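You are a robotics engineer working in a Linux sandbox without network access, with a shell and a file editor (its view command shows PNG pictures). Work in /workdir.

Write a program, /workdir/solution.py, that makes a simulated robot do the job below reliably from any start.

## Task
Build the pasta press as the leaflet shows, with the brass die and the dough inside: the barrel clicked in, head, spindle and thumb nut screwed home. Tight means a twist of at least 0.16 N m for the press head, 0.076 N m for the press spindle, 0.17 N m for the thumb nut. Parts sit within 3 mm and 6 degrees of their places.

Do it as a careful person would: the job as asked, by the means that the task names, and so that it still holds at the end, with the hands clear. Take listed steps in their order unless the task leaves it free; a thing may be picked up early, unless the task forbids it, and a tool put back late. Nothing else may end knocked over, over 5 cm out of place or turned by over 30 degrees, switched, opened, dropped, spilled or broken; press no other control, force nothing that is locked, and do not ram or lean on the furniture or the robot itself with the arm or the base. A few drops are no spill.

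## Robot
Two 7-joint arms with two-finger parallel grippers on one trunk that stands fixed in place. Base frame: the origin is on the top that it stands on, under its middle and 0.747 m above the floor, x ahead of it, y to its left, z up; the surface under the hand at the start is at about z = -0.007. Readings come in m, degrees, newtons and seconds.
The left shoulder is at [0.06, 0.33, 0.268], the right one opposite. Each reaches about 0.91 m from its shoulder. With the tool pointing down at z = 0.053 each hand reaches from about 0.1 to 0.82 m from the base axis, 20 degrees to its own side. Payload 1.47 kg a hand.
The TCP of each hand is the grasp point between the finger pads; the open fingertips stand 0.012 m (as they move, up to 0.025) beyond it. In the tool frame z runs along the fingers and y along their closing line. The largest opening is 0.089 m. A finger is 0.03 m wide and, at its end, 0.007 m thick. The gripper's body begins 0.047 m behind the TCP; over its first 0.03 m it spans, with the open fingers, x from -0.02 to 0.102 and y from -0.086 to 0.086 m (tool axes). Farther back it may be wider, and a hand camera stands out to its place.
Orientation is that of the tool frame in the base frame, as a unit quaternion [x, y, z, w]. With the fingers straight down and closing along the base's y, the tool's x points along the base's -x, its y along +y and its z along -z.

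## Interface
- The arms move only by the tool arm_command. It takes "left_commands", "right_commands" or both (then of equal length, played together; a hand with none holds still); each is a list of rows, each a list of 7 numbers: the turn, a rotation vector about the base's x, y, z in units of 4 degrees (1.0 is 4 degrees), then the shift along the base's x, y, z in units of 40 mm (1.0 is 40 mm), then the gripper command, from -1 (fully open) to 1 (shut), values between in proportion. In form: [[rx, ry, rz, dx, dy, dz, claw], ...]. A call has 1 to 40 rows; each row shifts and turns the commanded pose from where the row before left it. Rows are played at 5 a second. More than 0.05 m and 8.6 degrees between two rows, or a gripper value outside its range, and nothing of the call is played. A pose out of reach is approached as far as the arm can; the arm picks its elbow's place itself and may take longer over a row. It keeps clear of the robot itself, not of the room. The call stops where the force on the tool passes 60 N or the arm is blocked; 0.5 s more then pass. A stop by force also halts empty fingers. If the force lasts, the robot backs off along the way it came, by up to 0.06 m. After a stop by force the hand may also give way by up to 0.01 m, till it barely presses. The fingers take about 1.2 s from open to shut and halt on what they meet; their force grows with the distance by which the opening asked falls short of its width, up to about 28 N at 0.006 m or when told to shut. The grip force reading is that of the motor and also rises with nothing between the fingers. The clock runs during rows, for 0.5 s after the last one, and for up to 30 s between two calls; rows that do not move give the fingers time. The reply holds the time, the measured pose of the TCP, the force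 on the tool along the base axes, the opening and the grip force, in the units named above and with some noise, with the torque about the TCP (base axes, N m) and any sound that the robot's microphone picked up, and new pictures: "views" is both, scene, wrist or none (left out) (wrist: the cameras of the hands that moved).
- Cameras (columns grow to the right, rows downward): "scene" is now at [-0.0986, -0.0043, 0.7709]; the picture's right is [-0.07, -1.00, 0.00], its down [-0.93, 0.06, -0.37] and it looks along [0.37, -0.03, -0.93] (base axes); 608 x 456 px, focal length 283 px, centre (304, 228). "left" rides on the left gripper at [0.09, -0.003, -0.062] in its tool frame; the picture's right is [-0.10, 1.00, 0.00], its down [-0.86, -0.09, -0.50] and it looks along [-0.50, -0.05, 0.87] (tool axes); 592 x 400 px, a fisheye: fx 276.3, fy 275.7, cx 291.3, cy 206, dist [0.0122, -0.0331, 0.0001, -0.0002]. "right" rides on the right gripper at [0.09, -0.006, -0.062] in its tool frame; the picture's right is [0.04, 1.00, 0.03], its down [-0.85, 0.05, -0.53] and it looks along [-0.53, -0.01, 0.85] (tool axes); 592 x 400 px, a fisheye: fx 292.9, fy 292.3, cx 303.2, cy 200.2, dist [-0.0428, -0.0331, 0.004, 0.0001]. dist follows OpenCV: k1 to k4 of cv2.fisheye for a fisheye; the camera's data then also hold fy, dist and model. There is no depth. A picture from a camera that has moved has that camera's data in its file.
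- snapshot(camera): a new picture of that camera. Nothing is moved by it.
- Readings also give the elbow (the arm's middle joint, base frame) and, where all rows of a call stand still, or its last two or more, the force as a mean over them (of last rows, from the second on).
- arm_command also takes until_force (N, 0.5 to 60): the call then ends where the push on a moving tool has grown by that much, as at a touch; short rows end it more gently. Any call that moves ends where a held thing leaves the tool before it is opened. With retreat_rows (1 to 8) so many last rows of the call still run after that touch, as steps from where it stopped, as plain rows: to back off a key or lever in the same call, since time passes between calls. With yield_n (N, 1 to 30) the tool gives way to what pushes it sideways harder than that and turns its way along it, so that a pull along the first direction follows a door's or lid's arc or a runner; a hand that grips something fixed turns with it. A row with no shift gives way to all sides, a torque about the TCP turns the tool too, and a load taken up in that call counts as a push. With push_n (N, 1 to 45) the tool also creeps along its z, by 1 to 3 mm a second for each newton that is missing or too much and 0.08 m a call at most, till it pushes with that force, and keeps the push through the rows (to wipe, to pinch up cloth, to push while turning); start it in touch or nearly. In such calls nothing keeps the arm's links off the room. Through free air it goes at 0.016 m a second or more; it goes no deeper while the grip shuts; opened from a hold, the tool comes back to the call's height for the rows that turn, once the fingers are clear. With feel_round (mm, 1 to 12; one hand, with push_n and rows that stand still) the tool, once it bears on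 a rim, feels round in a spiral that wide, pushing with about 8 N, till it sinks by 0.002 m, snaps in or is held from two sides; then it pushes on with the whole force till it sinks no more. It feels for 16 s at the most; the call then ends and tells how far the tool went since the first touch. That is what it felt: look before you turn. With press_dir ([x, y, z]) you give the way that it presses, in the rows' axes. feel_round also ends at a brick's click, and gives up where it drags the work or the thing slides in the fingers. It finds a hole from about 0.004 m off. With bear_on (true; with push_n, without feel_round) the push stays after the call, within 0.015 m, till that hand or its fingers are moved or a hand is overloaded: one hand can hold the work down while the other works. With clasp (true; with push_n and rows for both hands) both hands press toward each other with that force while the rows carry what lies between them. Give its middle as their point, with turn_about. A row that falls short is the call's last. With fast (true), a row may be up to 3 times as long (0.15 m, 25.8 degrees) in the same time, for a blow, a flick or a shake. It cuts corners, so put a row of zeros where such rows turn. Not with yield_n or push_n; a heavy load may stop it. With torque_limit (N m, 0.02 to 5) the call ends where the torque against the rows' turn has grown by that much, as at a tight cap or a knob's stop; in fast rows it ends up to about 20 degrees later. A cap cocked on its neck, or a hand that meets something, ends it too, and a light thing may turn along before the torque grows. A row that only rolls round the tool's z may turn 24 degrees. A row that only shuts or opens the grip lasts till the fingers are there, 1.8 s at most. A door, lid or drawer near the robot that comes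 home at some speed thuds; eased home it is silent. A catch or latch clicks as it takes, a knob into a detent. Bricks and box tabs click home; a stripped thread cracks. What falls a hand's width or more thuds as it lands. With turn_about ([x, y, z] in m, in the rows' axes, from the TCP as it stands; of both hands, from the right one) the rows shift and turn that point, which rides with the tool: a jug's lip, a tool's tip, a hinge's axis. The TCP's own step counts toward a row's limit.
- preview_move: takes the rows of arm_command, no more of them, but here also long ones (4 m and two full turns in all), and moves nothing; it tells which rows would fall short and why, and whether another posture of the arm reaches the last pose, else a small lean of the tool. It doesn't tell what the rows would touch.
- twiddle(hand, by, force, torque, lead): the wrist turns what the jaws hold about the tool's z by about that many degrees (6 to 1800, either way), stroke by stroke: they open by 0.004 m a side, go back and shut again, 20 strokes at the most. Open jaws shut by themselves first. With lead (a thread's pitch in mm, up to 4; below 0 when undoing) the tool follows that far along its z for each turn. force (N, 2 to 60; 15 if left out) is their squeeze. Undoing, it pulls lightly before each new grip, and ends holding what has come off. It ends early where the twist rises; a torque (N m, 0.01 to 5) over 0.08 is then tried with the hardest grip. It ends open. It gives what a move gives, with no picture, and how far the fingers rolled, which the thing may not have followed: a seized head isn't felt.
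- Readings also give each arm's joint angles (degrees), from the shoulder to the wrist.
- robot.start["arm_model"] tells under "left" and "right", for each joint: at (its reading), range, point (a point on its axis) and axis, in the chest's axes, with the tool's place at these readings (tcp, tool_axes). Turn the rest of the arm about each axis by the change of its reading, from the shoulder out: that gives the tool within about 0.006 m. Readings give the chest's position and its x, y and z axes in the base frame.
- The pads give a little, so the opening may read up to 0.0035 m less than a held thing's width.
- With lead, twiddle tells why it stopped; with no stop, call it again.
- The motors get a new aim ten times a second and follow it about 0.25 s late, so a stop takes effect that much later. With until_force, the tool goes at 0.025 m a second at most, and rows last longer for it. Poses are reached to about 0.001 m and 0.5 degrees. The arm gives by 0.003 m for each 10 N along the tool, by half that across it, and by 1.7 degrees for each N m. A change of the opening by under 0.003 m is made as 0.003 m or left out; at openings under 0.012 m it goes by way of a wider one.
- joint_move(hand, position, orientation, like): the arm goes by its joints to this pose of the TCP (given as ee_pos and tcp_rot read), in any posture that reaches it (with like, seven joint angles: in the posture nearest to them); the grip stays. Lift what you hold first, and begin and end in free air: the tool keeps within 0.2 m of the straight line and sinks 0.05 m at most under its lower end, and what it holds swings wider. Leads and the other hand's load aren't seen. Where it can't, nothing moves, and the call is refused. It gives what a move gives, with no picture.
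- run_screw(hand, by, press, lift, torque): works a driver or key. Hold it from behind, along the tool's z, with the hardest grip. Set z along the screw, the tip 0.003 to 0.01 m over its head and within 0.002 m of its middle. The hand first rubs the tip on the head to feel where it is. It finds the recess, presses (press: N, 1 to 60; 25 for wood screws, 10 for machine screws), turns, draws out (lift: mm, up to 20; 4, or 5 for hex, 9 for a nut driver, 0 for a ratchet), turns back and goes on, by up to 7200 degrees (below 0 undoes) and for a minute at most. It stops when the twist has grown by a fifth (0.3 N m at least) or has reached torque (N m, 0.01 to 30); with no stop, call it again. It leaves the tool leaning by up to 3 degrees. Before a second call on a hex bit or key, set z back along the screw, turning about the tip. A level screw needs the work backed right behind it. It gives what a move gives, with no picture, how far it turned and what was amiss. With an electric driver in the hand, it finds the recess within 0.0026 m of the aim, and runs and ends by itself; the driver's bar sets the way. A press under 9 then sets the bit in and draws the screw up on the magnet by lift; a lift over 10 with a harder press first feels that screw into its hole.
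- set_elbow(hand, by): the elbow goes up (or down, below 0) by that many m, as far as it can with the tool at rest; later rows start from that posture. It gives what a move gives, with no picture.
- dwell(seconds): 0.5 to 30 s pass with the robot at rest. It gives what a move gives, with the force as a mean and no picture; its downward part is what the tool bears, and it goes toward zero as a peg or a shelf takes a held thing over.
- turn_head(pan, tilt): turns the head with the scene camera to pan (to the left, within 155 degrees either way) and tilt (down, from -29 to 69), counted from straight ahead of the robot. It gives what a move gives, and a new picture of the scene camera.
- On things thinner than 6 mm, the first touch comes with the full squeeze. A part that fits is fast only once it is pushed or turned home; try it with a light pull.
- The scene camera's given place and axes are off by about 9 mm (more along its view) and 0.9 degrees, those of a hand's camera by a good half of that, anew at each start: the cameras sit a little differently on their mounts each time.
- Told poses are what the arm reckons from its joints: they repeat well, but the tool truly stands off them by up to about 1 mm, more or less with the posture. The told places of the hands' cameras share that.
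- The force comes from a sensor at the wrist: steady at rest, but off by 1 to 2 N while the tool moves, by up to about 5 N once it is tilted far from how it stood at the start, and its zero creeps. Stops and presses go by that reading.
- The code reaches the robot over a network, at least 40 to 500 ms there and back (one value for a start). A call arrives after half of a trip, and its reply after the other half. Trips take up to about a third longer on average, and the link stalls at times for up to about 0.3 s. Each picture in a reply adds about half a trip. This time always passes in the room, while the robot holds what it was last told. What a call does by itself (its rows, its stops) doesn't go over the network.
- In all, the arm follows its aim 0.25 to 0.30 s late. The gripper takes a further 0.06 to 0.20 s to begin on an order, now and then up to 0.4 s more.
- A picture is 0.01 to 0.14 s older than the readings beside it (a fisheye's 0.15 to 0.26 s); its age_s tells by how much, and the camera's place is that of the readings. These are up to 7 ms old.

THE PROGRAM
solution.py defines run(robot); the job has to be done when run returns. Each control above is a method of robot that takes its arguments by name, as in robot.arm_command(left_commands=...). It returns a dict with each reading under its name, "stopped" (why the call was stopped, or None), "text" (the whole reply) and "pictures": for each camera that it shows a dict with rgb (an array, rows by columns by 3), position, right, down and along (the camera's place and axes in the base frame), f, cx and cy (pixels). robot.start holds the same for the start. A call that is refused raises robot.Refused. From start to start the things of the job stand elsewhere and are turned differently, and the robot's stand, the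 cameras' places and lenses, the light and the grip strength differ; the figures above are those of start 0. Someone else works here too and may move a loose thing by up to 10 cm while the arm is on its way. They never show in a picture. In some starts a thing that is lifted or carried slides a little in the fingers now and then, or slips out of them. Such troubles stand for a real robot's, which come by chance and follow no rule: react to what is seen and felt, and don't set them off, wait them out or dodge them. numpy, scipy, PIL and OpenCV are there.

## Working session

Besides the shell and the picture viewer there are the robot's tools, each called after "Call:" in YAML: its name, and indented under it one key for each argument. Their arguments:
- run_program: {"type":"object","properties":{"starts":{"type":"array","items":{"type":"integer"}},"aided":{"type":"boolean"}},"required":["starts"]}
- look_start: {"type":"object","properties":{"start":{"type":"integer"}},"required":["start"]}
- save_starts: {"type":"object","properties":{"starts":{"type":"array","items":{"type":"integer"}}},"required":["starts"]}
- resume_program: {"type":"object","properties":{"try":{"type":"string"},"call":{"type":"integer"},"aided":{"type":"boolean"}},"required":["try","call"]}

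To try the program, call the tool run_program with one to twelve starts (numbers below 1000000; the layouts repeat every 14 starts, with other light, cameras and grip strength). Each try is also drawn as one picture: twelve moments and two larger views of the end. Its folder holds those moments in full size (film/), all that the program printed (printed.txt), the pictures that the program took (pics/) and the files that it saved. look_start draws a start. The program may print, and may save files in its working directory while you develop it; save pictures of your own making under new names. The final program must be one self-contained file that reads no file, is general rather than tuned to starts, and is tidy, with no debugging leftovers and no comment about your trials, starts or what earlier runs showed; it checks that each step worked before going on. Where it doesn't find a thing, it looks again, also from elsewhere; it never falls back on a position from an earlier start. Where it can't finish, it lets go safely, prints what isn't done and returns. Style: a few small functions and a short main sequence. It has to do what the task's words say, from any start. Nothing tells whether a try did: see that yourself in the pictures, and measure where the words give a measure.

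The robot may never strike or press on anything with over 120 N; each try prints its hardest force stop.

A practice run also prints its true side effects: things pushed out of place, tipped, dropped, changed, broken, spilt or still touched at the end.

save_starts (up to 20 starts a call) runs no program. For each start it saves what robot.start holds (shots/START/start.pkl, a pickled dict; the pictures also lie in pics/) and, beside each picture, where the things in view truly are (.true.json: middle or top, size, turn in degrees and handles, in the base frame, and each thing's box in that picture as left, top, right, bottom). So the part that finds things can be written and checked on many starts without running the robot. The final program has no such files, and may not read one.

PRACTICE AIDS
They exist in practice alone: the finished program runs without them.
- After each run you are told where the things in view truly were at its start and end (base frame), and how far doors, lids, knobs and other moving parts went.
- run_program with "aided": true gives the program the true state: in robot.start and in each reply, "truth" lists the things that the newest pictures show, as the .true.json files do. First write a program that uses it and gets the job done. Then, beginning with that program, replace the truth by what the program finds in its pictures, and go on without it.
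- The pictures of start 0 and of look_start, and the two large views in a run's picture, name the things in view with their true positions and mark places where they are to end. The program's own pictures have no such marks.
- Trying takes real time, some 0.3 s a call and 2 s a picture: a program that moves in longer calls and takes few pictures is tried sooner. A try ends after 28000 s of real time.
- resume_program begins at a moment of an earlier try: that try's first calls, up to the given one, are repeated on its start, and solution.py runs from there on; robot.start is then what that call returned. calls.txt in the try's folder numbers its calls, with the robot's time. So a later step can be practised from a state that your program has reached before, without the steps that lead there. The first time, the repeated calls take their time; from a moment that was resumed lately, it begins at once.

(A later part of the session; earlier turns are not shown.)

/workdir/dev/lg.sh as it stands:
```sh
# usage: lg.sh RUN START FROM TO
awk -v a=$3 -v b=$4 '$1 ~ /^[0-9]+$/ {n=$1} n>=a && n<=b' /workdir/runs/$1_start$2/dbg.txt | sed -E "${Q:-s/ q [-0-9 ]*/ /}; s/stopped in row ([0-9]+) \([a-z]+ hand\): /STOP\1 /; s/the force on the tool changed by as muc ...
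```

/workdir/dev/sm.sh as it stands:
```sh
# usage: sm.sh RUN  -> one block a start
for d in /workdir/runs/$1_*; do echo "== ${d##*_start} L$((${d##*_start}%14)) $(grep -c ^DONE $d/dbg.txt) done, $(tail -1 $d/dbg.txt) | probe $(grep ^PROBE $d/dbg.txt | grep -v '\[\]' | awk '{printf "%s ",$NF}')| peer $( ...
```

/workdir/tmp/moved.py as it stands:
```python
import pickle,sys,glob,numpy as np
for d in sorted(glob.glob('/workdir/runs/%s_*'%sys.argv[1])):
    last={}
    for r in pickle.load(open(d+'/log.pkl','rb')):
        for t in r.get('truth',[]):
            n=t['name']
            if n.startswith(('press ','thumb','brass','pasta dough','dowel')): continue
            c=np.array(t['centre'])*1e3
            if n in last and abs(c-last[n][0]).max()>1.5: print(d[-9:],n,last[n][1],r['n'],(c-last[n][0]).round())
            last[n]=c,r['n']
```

Call:
run_program:
  starts: [3010,3011,3012,3013,3014,3015,3016,3017,3018,3019,3020,3023]

```text
start 3010: the program ran to its end; ended at 1607 s after 655 calls; force stops 0; side effects: none; picture: runs/046_start3010/film.png
truly, at the start (base frame, m): brass die middle [0.109, 0.191, 0.002], turned -119.0 degrees; pasta dough middle [0.329, 0.203, 0.011], turned -66.0 degrees; press piston middle [0.27, 0.114, 0.004], turned -62.0 degrees; press crank middle [0.053, -0.2, 0.017], turned -90.0 degrees; press barrel middle [0.322, 0.007, 0.039], turned -89.0 degrees; press head middle [0.159, -0.15, 0.008], turned -77.0 degrees; press spindle middle [0.285, -0.176, 0.052], turned -122.0 degrees; thumb nut middle [0.187, -0.299, 0.001], turned -53.0 degrees; pasta press leaflet middle [0.5, -0.026, 0.125], turned -97.0 degrees; spindle block middle [0.285, -0.176, 0.01], turned -122.0 degrees
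truly, at the end (base frame, m): press piston middle [0.205, -0.032, 0.15], turned -93.0 degrees; press crank middle [0.213, -0.071, 0.263], turned -80.0 degrees; press barrel middle [0.205, -0.031, 0.126], turned -92.0 degrees; press head middle [0.205, -0.031, 0.171], turned -128.0 degrees; press spindle middle [0.205, -0.031, 0.212], turned 12.0 degrees; thumb nut middle [0.205, -0.031, 0.26], turned -104.0 degrees; dowel middle [0.295, 0.411, 0.016], turned 178.0 degrees; dowel middle [0.248, 0.413, 0.016], turned 178.0 degrees; dowel middle [0.199, 0.414, 0.016], turned -2.0 degrees; dowel rest middle [0.224, 0.413, 0.004], turned -92.0 degrees; dowel middle [0.154, 0.415, 0.016], turned 178.0 degrees; spindle block middle [0.285, -0.176, 0.01], turned -122.0 degrees; rack knob middle [0.163, 0.57, 0.012], turned -92.0 degrees; pasta press leaflet middle [0.5, -0.026, 0.125], turned -97.0 degrees; steel die middle [0.1, 0.102, 0.002], turned -72.0 degrees
brass die: it slipped out of the fingers
The pasta press is built.

start 3011: the program ran to its end; ended at 3036 s after 1197 calls; force stops 1, the hardest at 61 N; side effects: none; picture: runs/046_start3011/film.png
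truly, at the start (base frame, m): brass die middle [0.426, 0.126, -0.001], turned 68.0 degrees; pasta dough middle [0.296, 0.342, 0.008], turned 45.0 degrees; press piston middle [0.431, 0.247, 0.001], turned 20.0 degrees; press crank middle [0.71, 0.399, 0.013], turned 25.0 degrees; press barrel middle [0.404, 0.327, 0.032], turned 70.0 degrees; press head middle [0.638, 0.262, 0.005], turned 68.0 degrees; press spindle middle [0.6, 0.458, 0.044], turned 17.0 degrees; thumb nut middle [0.511, 0.496, -0.001], turned 38.0 degrees; pasta press leaflet middle [0.379, 0.604, 0.121], turned 42.0 degrees; spindle block middle [0.6, 0.458, 0.007], turned 17.0 degrees; rack head middle [0.226, -0.149, 0.003], turned 133.0 degrees
truly, at the end (base frame, m): press crank middle [0.484, 0.318, 0.233], turned -119.0 degrees; press barrel middle [0.501, 0.35, 0.11], turned 43.0 degrees; press head middle [0.501, 0.35, 0.15], turned -97.0 degrees; press spindle middle [0.501, 0.35, 0.188], turned 62.0 degrees; thumb nut middle [0.501, 0.35, 0.23], turned 66.0 degrees; rack head middle [0.226, -0.149, 0.003], turned 133.0 degrees; spindle block middle [0.6, 0.458, 0.007], turned 17.0 degrees; pasta press leaflet middle [0.376, 0.609, 0.121], turned 40.0 degrees
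barrel: it slipped out of the fingers
barrel: it has to be set down and taken anew
piston: it slipped out of the fingers
piston: it is not where it was
piston: it sticks in the mouth of the barrel
piston: it is not where it was
piston: it sticks in the mouth of the barrel
The pasta press is built.

start 3012: the program ran to its end; ended at 1322 s after 576 calls; force stops 0; side effects: none; picture: runs/046_start3012/film.png
truly, at the start (base frame, m): brass die middle [0.084, 0.201, 0.0], turned -66.0 degrees; pasta dough middle [0.272, 0.149, 0.01], turned -81.0 degrees; press piston middle [0.2, 0.201, 0.002], turned -96.0 degrees; press crank middle [0.057, -0.145, 0.016], turned -97.0 degrees; press barrel middle [0.24, 0.072, 0.037], turned -75.0 degrees; press head middle [0.14, -0.166, 0.007], turned -97.0 degrees; press spindle middle [0.271, -0.179, 0.05], turned -83.0 degrees; thumb nut middle [0.13, -0.268, 0.0], turned -107.0 degrees; pasta press leaflet middle [0.486, -0.022, 0.12], turned -101.0 degrees; spindle block middle [0.271, -0.179, 0.009], turned -83.0 degrees; dowel middle [0.299, 0.414, 0.013], turned -4.0 degrees; dowel middle [0.255, 0.417, 0.013], turned -4.0 degrees; dowel middle [0.21, 0.42, 0.013], turned -4.0 degrees; steel die middle [0.098, 0.111, 0.0], turned -74.0 degrees; dowel rest middle [0.233, 0.418, 0.002], turned -94.0 degrees
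truly, at the end (base frame, m): press piston middle [0.198, -0.026, 0.147], turned -127.0 degrees; press crank middle [0.193, 0.014, 0.26], turned 98.0 degrees; press barrel middle [0.198, -0.026, 0.124], turned 87.0 degrees; press head middle [0.198, -0.026, 0.169], turned 116.0 degrees; press spindle middle [0.198, -0.026, 0.21], turned 10.0 degrees; thumb nut middle [0.198, -0.026, 0.257], turned -101.0 degrees; dowel middle [0.299, 0.414, 0.013], turned -4.0 degrees; dowel middle [0.255, 0.417, 0.013], turned -4.0 degrees; dowel middle [0.21, 0.42, 0.013], turned -4.0 degrees; dowel rest middle [0.233, 0.418, 0.002], turned -94.0 degrees; dowel middle [0.165, 0.422, 0.013], turned -4.0 degrees; spindle block middle [0.27, -0.179, 0.009], turned -83.0 degrees; pasta press leaflet middle [0.486, -0.022, 0.12], turned -101.0 degrees; rack knob middle [0.179, 0.577, 0.01], turned -94.0 degrees; steel die middle [0.098, 0.111, 0.0], turned -74.0 degrees
The pasta press is built.

start 3013: the program ran to its end; ended at 1534 s after 572 calls; force stops 0; side effects: none; picture: runs/046_start3013/film.png
truly, at the start (base frame, m): brass die middle [0.112, 0.221, 0.008], turned -66.0 degrees; pasta dough middle [0.348, 0.178, 0.017], turned -124.0 degrees; press piston middle [0.188, 0.217, 0.01], turned -115.0 degrees; press crank middle [0.049, -0.202, 0.022], turned -73.0 degrees; press barrel middle [0.213, 0.089, 0.042], turned -38.0 degrees; press head middle [0.144, -0.17, 0.014], turned -82.0 degrees; press spindle middle [0.253, -0.141, 0.055], turned -105.0 degrees; thumb nut middle [0.225, -0.271, 0.007], turned -66.0 degrees; pasta press leaflet middle [0.431, -0.152, 0.125], turned -88.0 degrees; mill paddle middle [0.233, -0.457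, 0.045], turned -63.0 degrees; dowel middle [0.29, 0.421, 0.023], turned 177.0 degrees; dowel middle [0.242, 0.424, 0.023], turned 177.0 degrees; spindle block middle [0.253, -0.141, 0.016], turned -105.0 degrees; dowel middle [0.193, 0.426, 0.023], turned 177.0 degrees; dowel rest middle [0.216, 0.425, 0.011], turned -93.0 degrees; dowel middle [0.141, 0.429, 0.023], turned -3.0 degrees
truly, at the end (base frame, m): press piston middle [0.187, -0.019, 0.147], turned -141.0 degrees; press crank middle [0.189, -0.057, 0.254], turned -87.0 degrees; press barrel middle [0.187, -0.019, 0.124], turned -93.0 degrees; press head middle [0.187, -0.019, 0.167], turned -27.0 degrees; press spindle middle [0.187, -0.019, 0.206], turned -174.0 degrees; thumb nut middle [0.187, -0.019, 0.251], turned 105.0 degrees; dowel middle [0.29, 0.421, 0.023], turned 177.0 degrees; dowel middle [0.242, 0.424, 0.023], turned 177.0 degrees; dowel middle [0.193, 0.426, 0.023], turned 177.0 degrees; dowel rest middle [0.216, 0.425, 0.011], turned -93.0 degrees; dowel middle [0.141, 0.429, 0.023], turned -3.0 degrees; spindle block middle [0.253, -0.141, 0.016], turned -105.0 degrees; pasta press leaflet middle [0.431, -0.152, 0.125], turned -88.0 degrees; steel die middle [0.084, 0.117, 0.008], turned -73.0 degrees; rack knob middle [0.159, 0.583, 0.019], turned -93.0 degrees
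The pasta press is built.

start 3014: the program ran to its end; ended at 1313 s after 563 calls; force stops 0; side effects: none; picture: runs/046_start3014/film.png
truly, at the start (base frame, m): brass die middle [0.231, 0.067, -0.002], turned -105.0 degrees; pasta dough middle [0.312, 0.098, 0.006], turned -121.0 degrees; press piston middle [0.187, 0.231, -0.001], turned -68.0 degrees; press crank middle [0.075, -0.216, 0.011], turned -62.0 degrees; press barrel middle [0.118, 0.014, 0.03], turned -71.0 degrees; press head middle [0.17, -0.175, 0.003], turned -121.0 degrees; press spindle middle [0.263, -0.205, 0.041], turned -119.0 degrees; thumb nut middle [0.078, -0.135, -0.003], turned -117.0 degrees; pasta press leaflet middle [0.445, -0.149, 0.126], turned -97.0 degrees; dowel middle [0.301, 0.411, 0.011], turned -4.0 degrees; dowel middle [0.257, 0.414, 0.011], turned -4.0 degrees; dowel middle [0.213, 0.417, 0.011], turned -4.0 degrees; dowel rest middle [0.236, 0.415, 0.0], turned -94.0 degrees; spindle block middle [0.263, -0.205, 0.005], turned -119.0 degrees; dowel middle [0.169, 0.419, 0.011], turned -4.0 degrees; steel die middle [0.1, 0.108, -0.002], turned -74.0 degrees
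truly, at the end (base frame, m): press piston middle [0.203, -0.029, 0.127], turned -98.0 degrees; press crank middle [0.213, -0.062, 0.226], turned -74.0 degrees; press barrel middle [0.203, -0.029, 0.106], turned -94.0 degrees; press head middle [0.203, -0.029, 0.146], turned 140.0 degrees; press spindle middle [0.203, -0.029, 0.182], turned -162.0 degrees; thumb nut middle [0.203, -0.029, 0.223], turned 169.0 degrees; dowel middle [0.301, 0.411, 0.011], turned -4.0 degrees; dowel middle [0.257, 0.414, 0.011], turned -4.0 degrees; dowel middle [0.213, 0.417, 0.011], turned -4.0 degrees; dowel rest middle [0.236, 0.415, 0.0], turned -94.0 degrees; dowel middle [0.169, 0.419, 0.011], turned -4.0 degrees; pasta press leaflet middle [0.445, -0.149, 0.126], turned -97.0 degrees; rack knob middle [0.181, 0.574, 0.008], turned -94.0 degrees
The pasta press is built.

start 3015: the program ran to its end; ended at 2039 s after 838 calls; force stops 0; side effects: pp nut on the floor; picture: runs/046_start3015/film.png
truly, at the start (base frame, m): brass die middle [0.465, 0.124, -0.001], turned 56.0 degrees; pasta dough middle [0.229, 0.347, 0.008], turned 25.0 degrees; press piston middle [0.334, 0.263, 0.001], turned 33.0 degrees; press crank middle [0.624, 0.312, 0.014], turned 82.0 degrees; press barrel middle [0.369, 0.428, 0.035], turned 64.0 degrees; press head middle [0.593, 0.473, 0.005], turned 47.0 degrees; press spindle middle [0.556, 0.563, 0.048], turned 40.0 degrees; thumb nut middle [0.64, 0.589, -0.002], turned 52.0 degrees; pasta press leaflet middle [0.294, 0.642, 0.127], turned 47.0 degrees; spindle block middle [0.556, 0.563, 0.007], turned 40.0 degrees; rack head middle [0.263, -0.128, 0.003], turned 138.0 degrees
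truly, at the end (base frame, m): press crank middle [0.528, 0.415, 0.253], turned 31.0 degrees; press barrel middle [0.492, 0.392, 0.121], turned 48.0 degrees; press head middle [0.492, 0.392, 0.166], turned 160.0 degrees; press spindle middle [0.492, 0.392, 0.206], turned 121.0 degrees; thumb nut middle [0.853, -0.85, -0.736], turned 79.0 degrees; rack head middle [0.263, -0.128, 0.003], turned 138.0 degrees; spindle block middle [0.556, 0.563, 0.007], turned 40.0 degrees; steel die middle [0.488, 0.224, -0.001], turned 68.0 degrees
barrel: it slipped out of the fingers
thumb nut: it slipped out of the fingers
thumb nut: it has to be set down and taken anew
thumb nut: it has to be set down and taken anew
thumb nut: the fingers did not take it
thumb nut: the fingers did not take it
Stopped, as the thumb nut could not be fitted. Not fitted: thumb nut

start 3016: the program ran to its end; ended at 1331 s after 538 calls; force stops 0; side effects: none; picture: runs/046_start3016/film.png
truly, at the start (base frame, m): brass die middle [0.037, -0.125, -0.001], turned -64.0 degrees; pasta dough middle [0.227, -0.145, 0.008], turned -83.0 degrees; press piston middle [0.124, -0.107, 0.001], turned -115.0 degrees; press crank middle [0.105, -0.57, 0.014], turned -64.0 degrees; press barrel middle [0.169, -0.229, 0.035], turned -57.0 degrees; press head middle [0.164, -0.456, 0.005], turned -107.0 degrees; press spindle middle [0.258, -0.459, 0.048], turned -103.0 degrees; thumb nut middle [0.283, -0.559, -0.002], turned -79.0 degrees; sieve disk middle [0.178, -0.81, 0.002], turned -84.0 degrees; dowel middle [0.222, 0.095, 0.013], turned 6.0 degrees; pasta press leaflet middle [0.466, -0.331, 0.12], turned -94.0 degrees; mill paddle middle [0.316, -0.78, 0.037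], turned -54.0 degrees; cross bar middle [0.082, -0.982, 0.0], turned 6.0 degrees; dowel middle [0.174, 0.09, 0.013], turned 6.0 degrees
truly, at the end (base frame, m): pasta dough middle [0.198, -0.355, 0.114], turned -137.0 degrees; press piston middle [0.196, -0.355, 0.144], turned 154.0 degrees; press crank middle [0.233, -0.342, 0.255], turned 19.0 degrees; press barrel middle [0.196, -0.355, 0.12], turned -84.0 degrees; press head middle [0.196, -0.355, 0.164], turned -100.0 degrees; press spindle middle [0.196, -0.355, 0.205], turned 111.0 degrees; thumb nut middle [0.196, -0.355, 0.251], turned -128.0 degrees; drying rack leaflet middle [0.4, 0.413, 0.12], turned -84.0 degrees; dowel middle [0.222, 0.095, 0.013], turned 6.0 degrees; spindle block middle [0.258, -0.459, 0.007], turned -103.0 degrees; rack knob middle [0.07, 0.234, 0.01], turned -84.0 degrees; pasta press leaflet middle [0.466, -0.331, 0.12], turned -94.0 degrees; dowel middle [0.174, 0.09, 0.013], turned 6.0 degrees; steel die middle [0.073, -0.239, -0.001], turned -64.0 degrees
dough: it is not where it was
The pasta press is built.

start 3017: the program ran to its end; ended at 1785 s after 683 calls; force stops 0; side effects: none; picture: runs/046_start3017/film.png
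truly, at the start (base frame, m): brass die middle [0.064, 0.191, 0.006], turned -107.0 degrees; pasta dough middle [0.304, 0.184, 0.015], turned -104.0 degrees; press piston middle [0.182, 0.203, 0.008], turned -74.0 degrees; press crank middle [0.012, -0.116, 0.021], turned -76.0 degrees; press barrel middle [0.224, 0.068, 0.042], turned -79.0 degrees; press head middle [0.152, -0.168, 0.012], turned -85.0 degrees; press spindle middle [0.291, -0.196, 0.055], turned -84.0 degrees; thumb nut middle [0.212, -0.234, 0.005], turned -94.0 degrees; pasta press leaflet middle [0.481, 0.017, 0.126], turned -92.0 degrees; dowel middle [0.274, 0.423, 0.019], turned -179.0 degrees; spindle block middle [0.291, -0.196, 0.014], turned -84.0 degrees; dowel middle [0.23, 0.422, 0.019], turned -179.0 degrees; dowel middle [0.183, 0.421, 0.019], turned 1.0 degrees; dowel rest middle [0.206, 0.422, 0.008], turned -89.0 degrees; dowel middle [0.14, 0.421, 0.019], turned -179.0 degrees
truly, at the end (base frame, m): press crank middle [0.236, 0.001, 0.263], turned 38.0 degrees; press barrel middle [0.206, -0.023, 0.128], turned 91.0 degrees; press head middle [0.206, -0.023, 0.173], turned -33.0 degrees; press spindle middle [0.206, -0.023, 0.213], turned 40.0 degrees; thumb nut middle [0.206, -0.023, 0.26], turned 116.0 degrees; dowel middle [0.274, 0.423, 0.019], turned -179.0 degrees; dowel middle [0.23, 0.422, 0.019], turned -179.0 degrees; dowel middle [0.183, 0.421, 0.019], turned 1.0 degrees; dowel rest middle [0.206, 0.422, 0.008], turned -89.0 degrees; dowel middle [0.14, 0.421, 0.019], turned -179.0 degrees; pasta press leaflet middle [0.481, 0.017, 0.126], turned -92.0 degrees; steel die middle [0.095, 0.105, 0.006], turned -69.0 degrees; spindle block middle [0.291, -0.196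, 0.014], turned -84.0 degrees
crank: it has to be set down and taken anew
crank: it is not where it was
The pasta press is built.

start 3018: the program ran to its end; ended at 1686 s after 644 calls; force stops 0; side effects: none; picture: runs/046_start3018/film.png
truly, at the start (base frame, m): brass die middle [0.032, 0.186, 0.003], turned -112.0 degrees; pasta dough middle [0.378, 0.098, 0.012], turned -89.0 degrees; press piston middle [0.1, 0.208, 0.005], turned -108.0 degrees; press crank middle [0.06, -0.117, 0.018], turned -70.0 degrees; press barrel middle [0.206, 0.084, 0.039], turned -74.0 degrees; press head middle [0.141, -0.179, 0.009], turned -108.0 degrees; press spindle middle [0.318, -0.166, 0.052], turned -109.0 degrees; thumb nut middle [0.229, -0.27, 0.002], turned -110.0 degrees; pasta press leaflet middle [0.513, 0.024, 0.127], turned -97.0 degrees; rack knob middle [0.2, 0.561, 0.014], turned -96.0 degrees; spindle block middle [0.318, -0.166, 0.011], turned -109.0 degrees; drying rack leaflet middle [0.562, 0.661, 0.127], turned -96.0 degrees; rack head middle [0.074, 0.515, 0.007], turned -6.0 degrees; steel die middle [0.097, 0.1, 0.003], turned -76.0 degrees
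truly, at the end (base frame, m): press piston middle [0.191, -0.042, 0.148], turned -108.0 degrees; press crank middle [0.219, -0.014, 0.259], turned 44.0 degrees; press barrel middle [0.191, -0.042, 0.125], turned -96.0 degrees; press head middle [0.191, -0.042, 0.169], turned 107.0 degrees; press spindle middle [0.191, -0.042, 0.21], turned -133.0 degrees; thumb nut middle [0.191, -0.042, 0.256], turned 164.0 degrees; dowel middle [0.316, 0.392, 0.016], turned 174.0 degrees; dowel middle [0.271, 0.397, 0.016], turned 174.0 degrees; dowel middle [0.226, 0.402, 0.016], turned 174.0 degrees; dowel rest middle [0.247, 0.4, 0.005], turned -96.0 degrees; dowel middle [0.181, 0.407, 0.016], turned 174.0 degrees; rack knob middle [0.2, 0.561, 0.014], turned -96.0 degrees; pasta press leaflet middle [0.513, 0.024, 0.127], turned -97.0 degrees; spindle block middle [0.318, -0.166, 0.011], turned -109.0 degrees; steel die middle [0.097, 0.1, 0.003], turned -76.0 degrees
head: it is not where it was
The pasta press is built.

start 3019: the program ran to its end; ended at 1509 s after 647 calls; force stops 0; side effects: none; picture: runs/046_start3019/film.png
truly, at the start (base frame, m): brass die middle [0.06, 0.193, 0.005], turned -76.0 degrees; pasta dough middle [0.227, 0.108, 0.014], turned -94.0 degrees; press piston middle [0.167, 0.13, 0.007], turned -127.0 degrees; press crank middle [0.117, -0.186, 0.02], turned -92.0 degrees; press barrel middle [0.101, 0.028, 0.04], turned -78.0 degrees; press head middle [0.092, -0.071, 0.011], turned -77.0 degrees; press spindle middle [0.256, -0.161, 0.053], turned -64.0 degrees; thumb nut middle [0.171, -0.273, 0.004], turned -81.0 degrees; pasta press leaflet middle [0.454, -0.008, 0.139], turned -86.0 degrees;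 spindle block middle [0.256, -0.161, 0.013], turned -64.0 degrees; dowel middle [0.281, 0.433, 0.018], turned 180.0 degrees; dowel middle [0.236, 0.433, 0.018], turned 180.0 degrees; dowel middle [0.192, 0.433, 0.018], turned 180.0 degrees; dowel rest middle [0.213, 0.433, 0.007], turned -90.0 degrees
truly, at the end (base frame, m): press piston middle [0.206, -0.012, 0.148], turned 173.0 degrees; press crank middle [0.17, -0.027, 0.257], turned -157.0 degrees; press barrel middle [0.206, -0.012, 0.125], turned -90.0 degrees; press head middle [0.206, -0.012, 0.168], turned -157.0 degrees; press spindle middle [0.206, -0.012, 0.208], turned 115.0 degrees; thumb nut middle [0.206, -0.012, 0.254], turned -121.0 degrees; dowel middle [0.281, 0.433, 0.018], turned 180.0 degrees; dowel middle [0.236, 0.433, 0.018], turned 180.0 degrees; dowel middle [0.192, 0.433, 0.018], turned 180.0 degrees; dowel rest middle [0.213, 0.433, 0.007], turned -90.0 degrees; dowel middle [0.147, 0.433, 0.018], turned 180.0 degrees; pasta press leaflet middle [0.454, -0.008, 0.139], turned -86.0 degrees; spindle block middle [0.256, -0.162, 0.013], turned -64.0 degrees; steel die middle [0.097, 0.119, 0.005], turned -70.0 degrees
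spindle: it slipped out of the fingers
The pasta press is built.

start 3020: the program ran to its end; ended at 1312 s after 547 calls; force stops 0; side effects: none; picture: runs/046_start3020/film.png
truly, at the start (base frame, m): brass die middle [0.494, 0.088, 0.001], turned 40.0 degrees; pasta dough middle [0.348, 0.266, 0.011], turned 32.0 degrees; press piston middle [0.427, 0.154, 0.003], turned 15.0 degrees; press crank middle [0.757, 0.372, 0.017], turned 44.0 degrees; press barrel middle [0.425, 0.308, 0.038], turned 55.0 degrees; press head middle [0.626, 0.29, 0.007], turned 6.0 degrees; press spindle middle [0.629, 0.437, 0.052], turned 73.0 degrees; thumb nut middle [0.666, 0.517, 0.0], turned 14.0 degrees; pasta press leaflet middle [0.394, 0.597, 0.12], turned 62.0 degrees; rack head middle [0.262, -0.148, 0.005], turned 134.0 degrees; spindle block middle [0.629, 0.437, 0.01], turned 73.0 degrees; steel die middle [0.508, 0.187, 0.001], turned 64.0 degrees
truly, at the end (base frame, m): press crank middle [0.527, 0.396, 0.267], turned 88.0 degrees; press barrel middle [0.526, 0.356, 0.127], turned -136.0 degrees; press head middle [0.526, 0.356, 0.173], turned 6.0 degrees; press spindle middle [0.526, 0.356, 0.215], turned -180.0 degrees; thumb nut middle [0.526, 0.356, 0.264], turned 87.0 degrees; rack head middle [0.262, -0.148, 0.005], turned 134.0 degrees; spindle block middle [0.629, 0.437, 0.01], turned 73.0 degrees; pasta press leaflet middle [0.394, 0.597, 0.12], turned 62.0 degrees; steel die middle [0.508, 0.187, 0.001], turned 64.0 degrees; rack knob middle [0.136, -0.104, 0.011], turned 44.0 degrees
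head: it is not where it was
The pasta press is built.

start 3023: the program ran to its end; ended at 1294 s after 502 calls; force stops 0; side effects: none; picture: runs/046_start3023/film.png
truly, at the start (base frame, m): brass die middle [0.177, -0.073, -0.001], turned -77.0 degrees; pasta dough middle [0.258, -0.152, 0.008], turned -80.0 degrees; press piston middle [0.091, -0.159, 0.001], turned -66.0 degrees; press crank middle [0.054, -0.484, 0.014], turned -89.0 degrees; press barrel middle [0.227, -0.243, 0.034], turned -55.0 degrees; press head middle [0.187, -0.507, 0.005], turned -62.0 degrees; press spindle middle [0.285, -0.456, 0.047], turned -107.0 degrees; thumb nut middle [0.156, -0.607, -0.001], turned -75.0 degrees; sieve disk middle [0.182, -0.81, 0.002], turned -84.0 degrees; dowel middle [0.225, 0.094, 0.012], turned 6.0 degrees; mill paddle middle [0.319, -0.781, 0.04], turned -54.0 degrees; dowel middle [0.182, 0.09, 0.012], turned 6.0 degrees; cross bar middle [0.084, -0.981, 0.0], turned 6.0 degrees
truly, at the end (base frame, m): brass die middle [0.204, -0.355, 0.087], turned 167.0 degrees; pasta dough middle [0.203, -0.354, 0.112], turned 127.0 degrees; press piston middle [0.204, -0.355, 0.14], turned -157.0 degrees; press crank middle [0.24, -0.345, 0.249], turned 16.0 degrees; press barrel middle [0.204, -0.355, 0.118], turned -83.0 degrees; press head middle [0.204, -0.355, 0.161], turned -105.0 degrees; press spindle middle [0.204, -0.355, 0.2], turned -71.0 degrees; thumb nut middle [0.204, -0.355, 0.246], turned -48.0 degrees; drying rack leaflet middle [0.413, 0.411, 0.135], turned -84.0 degrees; dowel middle [0.225, 0.094, 0.012], turned 6.0 degrees; rack knob middle [0.081, 0.235, 0.008], turned -84.0 degrees; spindle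 block middle [0.285, -0.456, 0.007], turned -107.0 degrees; dowel middle [0.182, 0.09, 0.012], turned 6.0 degrees; pasta press leaflet middle [0.485, -0.391, 0.135], turned -73.0 degrees; steel die middle [0.081, -0.238, -0.001], turned -64.0 degrees
The pasta press is built.
```

```bash
cd /workdir && sh dev/sm.sh 046 | cut -c1-200; python3 tmp/moved.py 046 2>&1 | tail -15
```

```text
== 3010 L0 8 done, real 2156 cpu 220 | probe 0.2 0.0 23.9 0.4 0.3 0.5 | peer 0.02 0.34 0.15 0.01 | 0.45 0.45 | rubs 3
PRINT brass die: it slipped out of the fingers call 225
   held piston (204.7 -31.2 186.8 h-31.4 t1.4) None SLID [-0.5 -0.4 -5.1] [-0.2  1.1 -0. ] call 395
   held crank (220.7 -105.4 269.8 h-78.4 t11.6) None SLID [  7.2  -0.4 -12.6] [ -0.8 -11.5  -0.1] call 576
PRINT The pasta press is built. call 654
== 3011 L1 8 done, real 3919 cpu 913 | probe -0.7 -0.2 24.7 24.3 24.2 0.2 -0.1 0.1 | peer -0.03 0.33 0.19 0.03 | 0.49 0.58 | rubs 6
PRINT barrel: it slipped out of the fingers call 109
PRINT barrel: it has to be set down and taken anew call 175
383 convey/hop/swing l t864 (460.1 280.0 111.3 h4.0 t-0.7) F -0.8 -0.1 0.7 w0.0 18.3 heard: thud stops so far: 1, the hardest at 61 N stopped (left hand): the held thing 
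PRINT piston: it slipped out of the fingers call 383
PRINT piston: it is not where it was call 453
   held piston (367.8 323.9 25.0 h134.3 t-17.3) None SLID [-4.4 -0.3 -1.1] [ 0.1 17.4  0. ] call 525
PRINT piston: it sticks in the mouth of the barrel call 553
PRINT piston: it is not where it was call 608
PRINT piston: it sticks in the mouth of the barrel call 780
   held crank (562.5 312.3 251.6 h-30.9 t3.3) None SLID [ 0.6  1.5 -3.1] [1.8 3.2 1.1] call 1081
PRINT The pasta press is built. call 1195
== 3012 L2 8 done, real 1777 cpu 175 | probe 0.5 0.2 17.4 0.1 0.2 0.4 | peer 0.03 0.37 0.17 0.02 | 0.48 0.56 | rubs 1
PRINT The pasta press is built. call 575
== 3013 L3 8 done, real 1907 cpu 186 | probe -0.4 -0.0 23.0 -0.1 0.2 0.2 | peer 0.07 0.45 0.20 0.07 | 0.53 0.53 | rubs 0
PRINT The pasta press is built. call 571
== 3014 L4 8 done, real 1766 cpu 172 | probe 0.6 -0.3 15.4 -0.6 -0.5 -0.5 | peer 0.03 0.43 0.24 0.06 | 0.53 0.53 | rubs 0
PRINT The pasta press is built. call 562
== 3015 L5 7 done, real 2800 cpu 659 | probe -0.9 -0.2 0.5 0.0 0.1 | peer 0.10 0.44 0.20 0.04 | 0.51 0.65 | rubs 1
PRINT barrel: it slipped out of the fingers call 110
541 convey/hop/move l t1358 (607.1 504.1 154.9 h26.4 t3.0) F -0.4 -0.7 0.7 w0.0 15.7 heard: thud stopped in row 6 (left hand): the held thing left the tool; the commanded
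PRINT thumb nut: it slipped out of the fingers call 541
PRINT thumb nut: it has to be set down and taken anew call 608
PRINT thumb nut: it has to be set down and taken anew call 665
670 convey/hop/swing l t1672 (389.6 261.5 103.8 h-11.7 t36.9) F 0.3 -2.3 0.5 w0.0 20.7 like 24 6 7 129 -26 73 4  heard: thud stopped (left hand): the held thing left the 
671 let_go/grip/rest l t1674 (389.5 262.6 103.9 h-11.4 t37.0) F 1.07 -1.37 0.96 w14.1 0.0 heard: thud, thud
PRINT thumb nut: the fingers did not take it call 752
PRINT thumb nut: the fingers did not take it call 835
PRINT Stopped, as the thumb nut could not be fitted. Not fitted: thumb nut call 837
== 3016 L6 8 done, real 1781 cpu 164 | probe 0.4 0.6 20.7 0.4 0.8 1.0 | peer 0.08 0.45 0.20 0.06 | 0.43 0.58 | rubs 3
PRINT dough: it is not where it was call 157
   held piston (196.0 -353.7 184.6 h-83.3 t-2.3) None SLID [-0.3  0.5 -0.2] [-0.6 -2.3  0. ] call 280
PRINT The pasta press is built. call 537
== 3017 L7 8 done, real 2583 cpu 655 | probe 0.0 -0.3 0.6 0.7 0.9 0.9 | peer 0.04 0.42 0.16 0.03 | 0.43 0.57 | rubs 0
PRINT crank: it has to be set down and taken anew call 481
PRINT crank: it is not where it was call 525
PRINT The pasta press is built. call 682
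== 3018 L8 8 done, real 2178 cpu 263 | probe -0.4 0.9 23.8 0.0 0.1 0.0 | peer 0.00 0.47 0.21 0.05 | 0.48 0.55 | rubs 1
PRINT head: it is not where it was call 355
PRINT The pasta press is built. call 643
== 3019 L9 8 done, real 2126 cpu 299 | probe 0.3 -0.0 20.2 0.1 0.1 0.3 | peer -0.02 0.29 0.14 0.02 | 0.45 0.49 | rubs 2
PRINT spindle: it slipped out of the fingers call 411
PRINT The pasta press is built. call 646
== 3020 L10 8 done, real 1876 cpu 227 | probe 0.2 -0.2 16.0 0.1 -0.2 -0.0 | peer 0.01 0.43 0.24 0.05 | 0.50 0.59 | rubs 0
157 let_go/grip/rest l t312 (524.3 356.6 176.3 h-6.2 t0.4) F 0.55 -0.02 -0.22 w52.8 0.1 heard: thud
PRINT head: it is not where it was call 269
PRINT The pasta press is built. call 546
== 3023 L13 8 done, real 1561 cpu 108 | probe -0.4 -0.1 23.0 0.6 1.1 0.6 0.6 | peer 0.01 0.43 0.25 0.07 | 0.43 0.65 | rubs 1
PRINT The pasta press is built. call 501
```

```bash
cd /workdir && W=175 sh dev/lg.sh 046 3015 528 548; echo ....; W=175 sh dev/lg.sh 046 3015 592 672 | grep -vE "travel|rise/|inspect/lower|lower/creep/feel"
```

```text
   sight thumb nut (640.6 590.5 -8.6 h138.0 t0.0) None like 0.71
529 lower/move l t1331 (639.9 590.5 130.1 h37.7 t-0.5) F 0.09 -0.43 -0.41 w39.5 0.1 
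530 creep/feel l t1336 (640.7 590.5 54.9 h38.2 t0.1) F 0.2 -0.7 0.34 w39.5 0.0 
   sight thumb nut (640.6 590.5 -8.5 h138.0 t0.0) None like 0.88
532 reach_for/move l t1339 (640.2 590.6 55.9 h38.2 t0.1) F 0.12 -0.88 0.3 w39.5 0.0 
533 creep/feel l t1343 (639.8 590.0 -4.2 h37.6 t0.1) F 0.21 -0.65 -0.06 w39.5 0.0 
   sight thumb nut (640.6 590.3 -8.9 h138.0 t0.0) None like 0.87
535 grip/rest l t1346 (639.9 590.1 -4.0 h37.6 t0.1) F 0.11 -0.63 0.08 w27.2 28.2 
536 fetch/move l t1349 (640.4 590.4 31.2 h37.6 t0.1) F 0.05 -0.96 -0.53 w27.2 28.3 
   held thumb nut (641.0 590.7 26.4 h138.0 t0.1) None
538 hop/move l t1352 (640.5 590.9 45.8 h37.7 t0.1) F 0.14 -0.93 -0.05 w27.2 27.5 
539 hop/swing l t1354 (627.9 546.9 46.3 h32.4 t2.1) F 0.1 -0.6 -0.9 w27.2 27.5 
540 hop/swing l t1355 (606.4 503.8 46.7 h26.4 t3.0) F 0.2 -0.6 -0.5 w27.2 28.0 
541 hop/move l t1358 (607.1 504.1 154.9 h26.4 t3.0) F -0.4 -0.7 0.7 w0.0 15.7 heard: thud STOP6 the held thing left the tool
PRINT thumb nut: it slipped out of the fingers call 541
542 grip/rest l t1360 (607.1 504.1 154.8 h26.4 t3.0) F 0.12 -0.69 -0.09 w14.1 0.0 
543 let_go/move l t1362 (606.1 506.6 199.1 h26.4 t3.0) F 0.43 -0.8 0.2 w14.1 0.1 
544 grip/rest l t1364 (606.1 506.5 198.9 h26.4 t3.0) F 0.24 -0.7 0.1 w88.7 0.0 
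546 rise/move l t1367 (606.0 506.0 320.3 h26.4 t3.0) F 0.09 -0.7 0.38 w88.7 0.0 
547 travel/swing l t1371 (493.3 393.1 320.8 h-142.0 t0.1) F 0.2 -0.8 -0.2 w88.7 0.1 
....
592 grip/rest l t1483 (552.7 467.7 221.1 h-79.9 t-0.1) F 0.34 -0.99 0.27 w39.5 0.1 
597 reach_for/move l t1493 (566.2 513.9 139.1 h-52.2 t-7.7) F 0.43 -0.68 0.02 w39.5 0.0 
598 reach_for/move l t1494 (566.1 514.7 140.7 h-51.7 t-8.3) F 0.14 -0.96 0.03 w39.5 0.1 
   sight thumb nut (576.8 500.6 7.1 h-42.0 t180.0) None like 0.76
600 lower/move l t1498 (565.9 514.5 129.7 h-52.2 t-7.7) F 0.06 -0.85 0.07 w39.5 0.0 
601 creep/feel l t1502 (566.0 514.1 54.7 h-52.2 t-7.7) F 0.34 -0.83 0.44 w39.5 0.1 
   sight thumb nut (577.0 500.2 7.1 h-42.0 t180.0) None like 0.67
603 reach_for/move l t1505 (566.3 513.8 53.8 h-51.7 t-8.3) F 0.14 -0.91 0.45 w39.5 0.1 
604 creep/feel l t1509 (570.6 508.2 -4.7 h-51.7 t-8.3) F 0.35 -1.27 -0.04 w39.5 0.0 
   sight thumb nut (576.9 500.2 6.8 h-42.0 t180.0) None like 0.55
606 grip/rest l t1513 (570.8 508.4 -4.5 h-52.0 t-8.3) F 0.24 -1.17 0.27 w26.8 28.0 
607 fetch/move l t1515 (568.3 511.6 29.3 h-52.0 t-8.3) F -0.14 -1.1 -0.68 w26.8 28.0 
   held thumb nut (574.5 503.6 40.8 h-42.2 t-179.9) None
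   TROUBLE in enter it has to be set down and taken anew call 608 None
PRINT thumb nut: it has to be set down and taken anew call 608
609 hop/move l t1527 (568.7 511.7 194.8 h-52.0 t-8.3) F -0.01 -0.73 -0.32 w26.8 27.6 
610 hop/swing l t1529 (537.4 472.8 194.3 h-50.9 t-12.0) F 0.1 -1.0 -0.7 w26.8 27.4 
611 hop/move l t1531 (536.8 473.2 299.2 h-50.8 t-11.9) F -0.07 -1.03 -0.31 w26.8 28.2 
612 hop/swing l t1533 (501.2 439.0 299.3 h-49.8 t-14.4) F 0.2 -0.7 -0.2 w26.8 28.1 
613 hop/swing l t1535 (458.6 412.7 299.6 h-49.1 t-15.0) F -0.1 -0.8 -0.2 w26.8 27.9 
614 hop/swing l t1536 (409.2 395.1 299.8 h-47.8 t-14.4) F 0.2 -1.0 -0.4 w26.8 27.6 
615 hop/swing l t1537 (355.1 389.0 299.7 h-46.7 t-12.1) F -0.2 -0.6 -0.2 w26.8 27.7 
616 hop/swing l t1539 (294.2 394.6 299.3 h-45.3 t-8.5) F 0.3 -0.8 -0.3 w26.8 27.7 
618 lower/move l t1542 (294.0 394.7 130.2 h-44.6 t-8.0) F 0.46 -0.76 -0.71 w26.8 28.5 
619 creep/feel l t1548 (293.7 394.7 5.9 h-44.7 t-8.4) F 0.31 -0.43 -0.31 w26.8 28.4 
620 free_hand/feel l t1551 (294.7 394.4 -4.7 h-45.3 t-8.4) F 0.3 -0.7 0.3 w26.8 27.4 STOP12 force
621 grip/rest l t1553 (294.7 394.4 -4.7 h-45.3 t-8.4) F 0.1 -0.78 0.21 w40.9 0.0 
622 let_go/move l t1555 (290.5 399.4 39.9 h-45.3 t-8.4) F 0.31 -0.76 0.39 w40.9 0.0 
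623 grip/rest l t1557 (290.5 399.3 39.7 h-45.3 t-8.4) F 0.35 -0.71 0.21 w88.7 0.1 
629 lower/move l t1567 (301.5 387.5 130.2 h-0.0 t0.3) F 0.64 -0.62 0.13 w88.7 0.1 
630 creep/feel l t1571 (301.4 387.2 64.5 h-0.0 t-0.3) F 0.17 -1.0 0.38 w88.7 0.1 
637 lower/move l t1584 (301.4 387.3 130.3 h119.9 t0.2) F 0.73 -0.92 -0.12 w88.7 0.0 
638 creep/feel l t1588 (301.2 387.4 64.6 h120.3 t0.1) F 0.29 -0.88 0.47 w88.7 0.1 
645 lower/move l t1604 (301.3 387.7 130.2 h-120.0 t-0.1) F 0.41 -0.49 0.34 w88.7 0.0 
646 creep/feel l t1608 (301.3 387.5 64.6 h-119.9 t0.4) F 0.49 -0.48 0.52 w88.7 0.0 
IDENT thumb nut 0.59 (301.9 387.3 7.0 h-42.0 t180.0) None
648 grip/rest l t1613 (301.4 387.6 64.6 h-119.9 t0.4) F 0.35 -0.47 0.5 w40.5 0.1 
655 reach_for/move l t1632 (339.0 364.1 139.9 h148.2 t-48.4) F 0.93 -1.57 -0.03 w40.5 0.1 
   sight thumb nut (302.1 387.5 7.1 h-42.0 t180.0) None like 0.75
657 lower/move l t1636 (338.5 364.5 130.2 h148.2 t-47.7) F 1.04 -1.57 -0.1 w40.5 0.1 
658 creep/feel l t1640 (338.6 365.0 44.4 h147.9 t-48.2) F 0.67 -1.44 -0.05 w40.5 0.2 
   sight thumb nut (302.2 387.4 7.1 h-42.0 t180.0) None like 0.67
660 reach_for/move l t1644 (338.7 365.0 44.5 h147.9 t-48.2) F 0.62 -1.49 0.07 w40.5 0.0 
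661 creep/feel l t1647 (299.9 387.6 4.1 h147.9 t-48.2) F 0.44 -1.22 0.12 w40.5 0.1 
   sight thumb nut (302.3 387.4 7.6 h-42.0 t180.0) None like 0.72
663 grip/rest l t1651 (300.2 387.4 4.3 h147.6 t-47.7) F 0.47 -1.34 0.93 w25.6 27.0 
664 fetch/move l t1653 (318.8 375.8 29.4 h147.8 t-48.0) F 0.52 -1.31 -0.42 w25.6 28.0 
   held thumb nut (320.6 374.7 32.8 h-42.1 t-179.7) None
   TROUBLE in enter it has to be set down and taken anew call 665 None
PRINT thumb nut: it has to be set down and taken anew call 665
666 hop/swing l t1664 (361.3 334.6 29.3 h90.6 t-44.7) F 0.7 -1.1 -0.2 w25.6 28.2 
667 hop/move l t1666 (361.3 335.1 104.7 h90.7 t-44.8) F 0.38 -1.18 0.31 w25.6 28.5 
668 hop/swing l t1668 (364.4 320.2 103.9 h49.0 t-41.7) F 1.0 -1.2 -0.1 w25.6 27.4 
669 hop/swing l t1670 (383.6 282.6 104.3 h9.5 t38.6) F 0.6 -1.4 -0.1 w25.6 27.9 
670 hop/swing l t1672 (389.6 261.5 103.8 h-11.7 t36.9) F 0.3 -2.3 0.5 w0.0 20.7 like 24 6 7 129 -26 73 4  heard: thud stopped (left hand): the held thing left the tool
671 grip/rest l t1674 (389.5 262.6 103.9 h-11.4 t37.0) F 1.07 -1.37 0.96 w14.1 0.0 heard: thud, thud
672 let_go/move l t1676 (398.1 236.8 140.1 h-11.5 t36.9) F 0.25 -1.11 1.21 w14.1 0.0 
```

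```bash
cd /workdir && W=150 sh dev/lg.sh 046 3011 376 900 | grep -vE "travel|rise/|inspect/lower|lower/move|creep/feel|tour/move|grip/rest|^SPOT" | head -120
```

```text
376 reach_for/move l t848 (430.6 247.1 61.0 h4.0 t0.4) F -0.69 0.29 0.87 w48.4 0.0 stops so far: 1, the hardest at 61 N
   sight piston (430.3 247.5 -9.3 h134.2 t0.0) None like 0.90
380 fetch/move l t857 (429.2 246.6 36.2 h4.1 t-0.5) F -0.61 0.34 0.33 w34.0 27.7 stops so far: 1, the hardest at 61 N
   held piston (430.0 246.7 26.3 h134.2 t0.2) None
382 hop/move l t862 (429.5 246.6 110.9 h4.0 t-0.3) F -0.82 0.24 0.54 w34.0 28.0 stops so far: 1, the hardest at 61 N
383 hop/swing l t864 (460.1 280.0 111.3 h4.0 t-0.7) F -0.8 -0.1 0.7 w0.0 18.3 heard: thud stops so far: 1, the hardest at 61 N stopped (left hand): th
PRINT piston: it slipped out of the fingers call 383
385 let_go/move l t868 (460.0 279.5 156.6 h3.9 t-0.7) F -0.79 0.16 0.65 w13.9 0.2 stops so far: 1, the hardest at 61 N
IDENT piston 0.74 (403.4 261.0 -9.5 h134.2 t0.0) None
446 reach_for/move l t1019 (403.4 260.8 140.5 h-5.8 t0.2) F -0.34 0.45 0.52 w48.8 0.0 stops so far: 1, the hardest at 61 N
   sight piston (403.0 259.7 -9.6 h134.2 t0.0) None like 0.96
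   sight piston (403.0 260.5 -9.5 h134.2 t0.0) None like 0.94
451 reach_for/move l t1029 (402.9 260.3 61.2 h-6.3 t0.2) F -0.7 0.15 1.05 w48.8 0.0 stops so far: 1, the hardest at 61 N
   TROUBLE in sight it is not where it was call 453 None
PRINT piston: it is not where it was call 453
455 let_go/move l t1038 (403.8 260.2 45.7 h-5.4 t-0.5) F -0.66 0.42 1.14 w62.8 0.1 stops so far: 1, the hardest at 61 N
IDENT piston 0.62 (371.2 320.5 -9.6 h134.2 t0.0) None
515 reach_for/move l t1182 (371.7 320.6 140.6 h-45.8 t-0.1) F -0.61 0.4 1.07 w48.8 0.1 stops so far: 1, the hardest at 61 N
   sight piston (371.0 320.1 -9.6 h134.2 t0.0) None like 0.95
   sight piston (371.0 320.5 -9.2 h134.2 t0.0) None like 0.94
520 reach_for/move l t1191 (371.7 320.7 61.6 h-45.9 t-0.3) F -1.01 0.24 1.25 w48.8 0.2 stops so far: 1, the hardest at 61 N
   sight piston (371.1 320.4 -8.4 h134.2 t0.0) None like 0.66
524 fetch/move l t1201 (371.0 321.0 36.2 h-45.9 t0.2) F -1.11 0.07 0.92 w34.0 28.3 stops so far: 1, the hardest at 61 N
   held piston (367.8 323.9 25.0 h134.3 t-17.3) None SLID [-4.4 -0.3 -1.1] [ 0.1 17.4  0. ] call 525
526 hop/swing l t1205 (403.2 295.3 35.9 h-18.6 t-1.6) F -1.0 0.3 1.2 w34.0 28.0 stops so far: 1, the hardest at 61 N
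527 hop/move l t1207 (402.6 295.1 81.1 h-18.6 t-1.7) F -1.16 0.06 1.18 w34.0 28.1 stops so far: 1, the hardest at 61 N
528 hop/swing l t1209 (428.7 287.3 81.4 h10.1 t1.6) F -1.2 0.2 0.7 w34.0 27.4 stops so far: 1, the hardest at 61 N
529 hop/move l t1210 (428.1 286.5 95.8 h10.1 t1.6) F -1.02 0.32 0.98 w34.0 28.6 stops so far: 1, the hardest at 61 N
530 hop/move l t1212 (428.3 288.1 96.5 h10.1 t1.6) F -1.02 0.25 0.85 w34.0 27.7 stops so far: 1, the hardest at 61 N
531 hop/swing l t1213 (451.5 295.5 96.3 h40.1 t3.5) F -1.5 0.1 0.8 w34.0 27.9 stops so far: 1, the hardest at 61 N
532 hop/move l t1216 (452.0 295.1 185.9 h40.0 t3.4) F -1.27 0.14 0.96 w34.0 27.7 stops so far: 1, the hardest at 61 N
533 hop/swing l t1217 (475.5 318.1 186.2 h71.2 t-9.0) F -1.3 0.1 0.8 w34.0 28.2 stops so far: 1, the hardest at 61 N
534 hop/swing l t1219 (500.0 350.6 185.8 h104.0 t-17.3) F -1.6 0.5 0.7 w34.0 28.1 like 13 0 -6 119 -17 66 118  stops so far: 1, the hardest at 61 N
536 enter/move l t1221 (500.2 350.1 181.8 h104.3 t-17.2) F -1.46 0.4 0.81 w34.0 27.6 stops so far: 1, the hardest at 61 N
   held piston (500.7 349.4 169.8 h-75.5 t-0.1) None
538 enter/move l t1224 (500.3 350.2 173.8 h104.0 t-17.2) F -1.55 0.31 0.78 w34.0 27.9 stops so far: 1, the hardest at 61 N
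539 enter/feel l t1227 (500.5 350.3 155.7 h104.0 t-17.2) F -1.02 0.38 1.08 w34.0 27.5 stops so far: 1, the hardest at 61 N
541 let_go/move l t1230 (503.5 337.5 199.1 h104.0 t-17.2) F -1.73 0.3 1.07 w47.5 0.0 stops so far: 1, the hardest at 61 N
547 probe/move l t1241 (500.6 349.7 180.2 h2.3 t0.3) F -1.15 0.27 0.92 w0.0 19.7 stops so far: 1, the hardest at 61 N
548 probe/feel l t1242 (500.7 349.4 165.0 h2.3 t0.3) F -1.1 0.3 1.5 w0.0 20.3 stops so far: 1, the hardest at 61 N STOP5 force
549 probe/feel l t1244 (500.6 349.4 164.9 h2.3 t0.3) F -1.6 0.1 2.0 w0.0 20.6 stops so far: 1, the hardest at 61 N STOP3 force
PROBE piston 24.7
550 drop_in/<genexpr>/feel l t1249 (501.3 349.3 164.7 h2.3 t-0.1) F -1.8 0.2 3.3 w0.0 20.4 stops so far: 1, the hardest at 61 N STOP21 force
551 drop_in/<genexpr>/feel l t1254 (500.4 349.3 164.7 h2.3 t0.3) F -2.9 -0.3 4.8 w0.0 19.7 stops so far: 1, the hardest at 61 N STOP21 force
552 drop_in/<genexpr>/feel l t1259 (500.6 349.1 164.8 h2.4 t0.6) F -2.7 0.3 5.1 w0.0 19.3 stops so far: 1, the hardest at 61 N STOP21 force
553 drop_in/<genexpr>/feel l t1264 (500.5 348.6 164.5 h2.5 t0.2) F -3.5 -0.2 5.9 w0.0 20.2 stops so far: 1, the hardest at 61 N STOP21 force
PRINT piston: it sticks in the mouth of the barrel call 553
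555 let_go/move l t1268 (500.7 349.4 209.0 h2.4 t0.3) F -1.28 0.09 1.18 w13.9 0.1 stops so far: 1, the hardest at 61 N
556 let_go/move l t1269 (500.7 349.4 208.9 h2.4 t0.3) F -1.17 0.15 0.91 w13.9 0.1 stops so far: 1, the hardest at 61 N
IDENT piston 0.35 (793.0 677.5 7.5 h-125.7 t92.4) None
604 reach_for/move l t1386 (770.5 646.1 140.9 h54.4 t-40.1) F -2.15 0.66 0.15 w48.8 0.1 stops so far: 1, the hardest at 61 N
   sight piston (810.2 694.0 6.7 h-121.6 t87.6) None like 0.30
   TROUBLE in sight it is not where it was call 608 None
PRINT piston: it is not where it was call 608
610 let_go/move l t1398 (765.0 620.5 82.6 h57.9 t-39.8) F -2.27 0.48 0.49 w62.8 0.1 stops so far: 1, the hardest at 61 N
IDENT piston 0.30 (802.4 674.7 7.5 h-165.1 t86.4) None
IDENT piston 0.27 (317.9 484.3 7.5 h-46.0 t87.5) None
IDENT piston 0.30 (399.6 529.0 7.5 h154.3 t89.2) None
IDENT piston 0.29 (785.5 670.3 7.5 h-157.2 t93.6) None
774 probe/move l t1779 (500.9 349.5 180.2 h2.7 t0.0) F -0.86 0.39 0.93 w0.0 22.5 stops so far: 1, the hardest at 61 N
775 probe/feel l t1781 (500.5 349.1 164.5 h2.2 t0.0) F -1.3 0.3 2.2 w0.0 22.9 stops so far: 1, the hardest at 61 N STOP5 force
776 probe/feel l t1782 (500.6 349.1 164.5 h2.2 t0.1) F -1.3 0.4 2.1 w0.0 22.2 stops so far: 1, the hardest at 61 N STOP4 force
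PROBE piston 24.3
777 drop_in/<genexpr>/feel l t1788 (501.1 348.6 164.3 h2.3 t0.4) F -2.4 -0.4 4.2 w0.0 22.7 stops so far: 1, the hardest at 61 N STOP22 force
778 drop_in/<genexpr>/feel l t1792 (501.3 348.7 164.3 h2.3 t-0.3) F -2.7 0.1 5.7 w0.0 22.6 stops so far: 1, the hardest at 61 N STOP20 force
779 drop_in/<genexpr>/feel l t1797 (501.2 348.8 164.3 h2.2 t-0.3) F -3.2 -0.1 6.0 w0.0 22.9 stops so far: 1, the hardest at 61 N STOP20 force
780 drop_in/<genexpr>/feel l t1802 (501.2 348.7 164.4 h2.1 t0.4) F -3.7 -0.6 6.4 w0.0 22.6 stops so far: 1, the hardest at 61 N STOP21 force
PRINT piston: it sticks in the mouth of the barrel call 780
782 let_go/move l t1807 (500.8 348.9 208.3 h2.1 t0.5) F -1.18 0.07 1.5 w13.9 0.1 stops so far: 1, the hardest at 61 N
783 let_go/move l t1808 (501.5 348.5 209.7 h2.2 t0.2) F -1.02 0.42 1.32 w13.9 0.0 stops so far: 1, the hardest at 61 N
IDENT piston 0.33 (793.5 677.0 7.5 h-125.7 t92.6) None
IDENT piston 0.29 (318.0 486.0 17.5 h135.3 t90.2) None
IDENT piston 0.31 (785.7 670.5 7.5 h-157.0 t94.8) None
```

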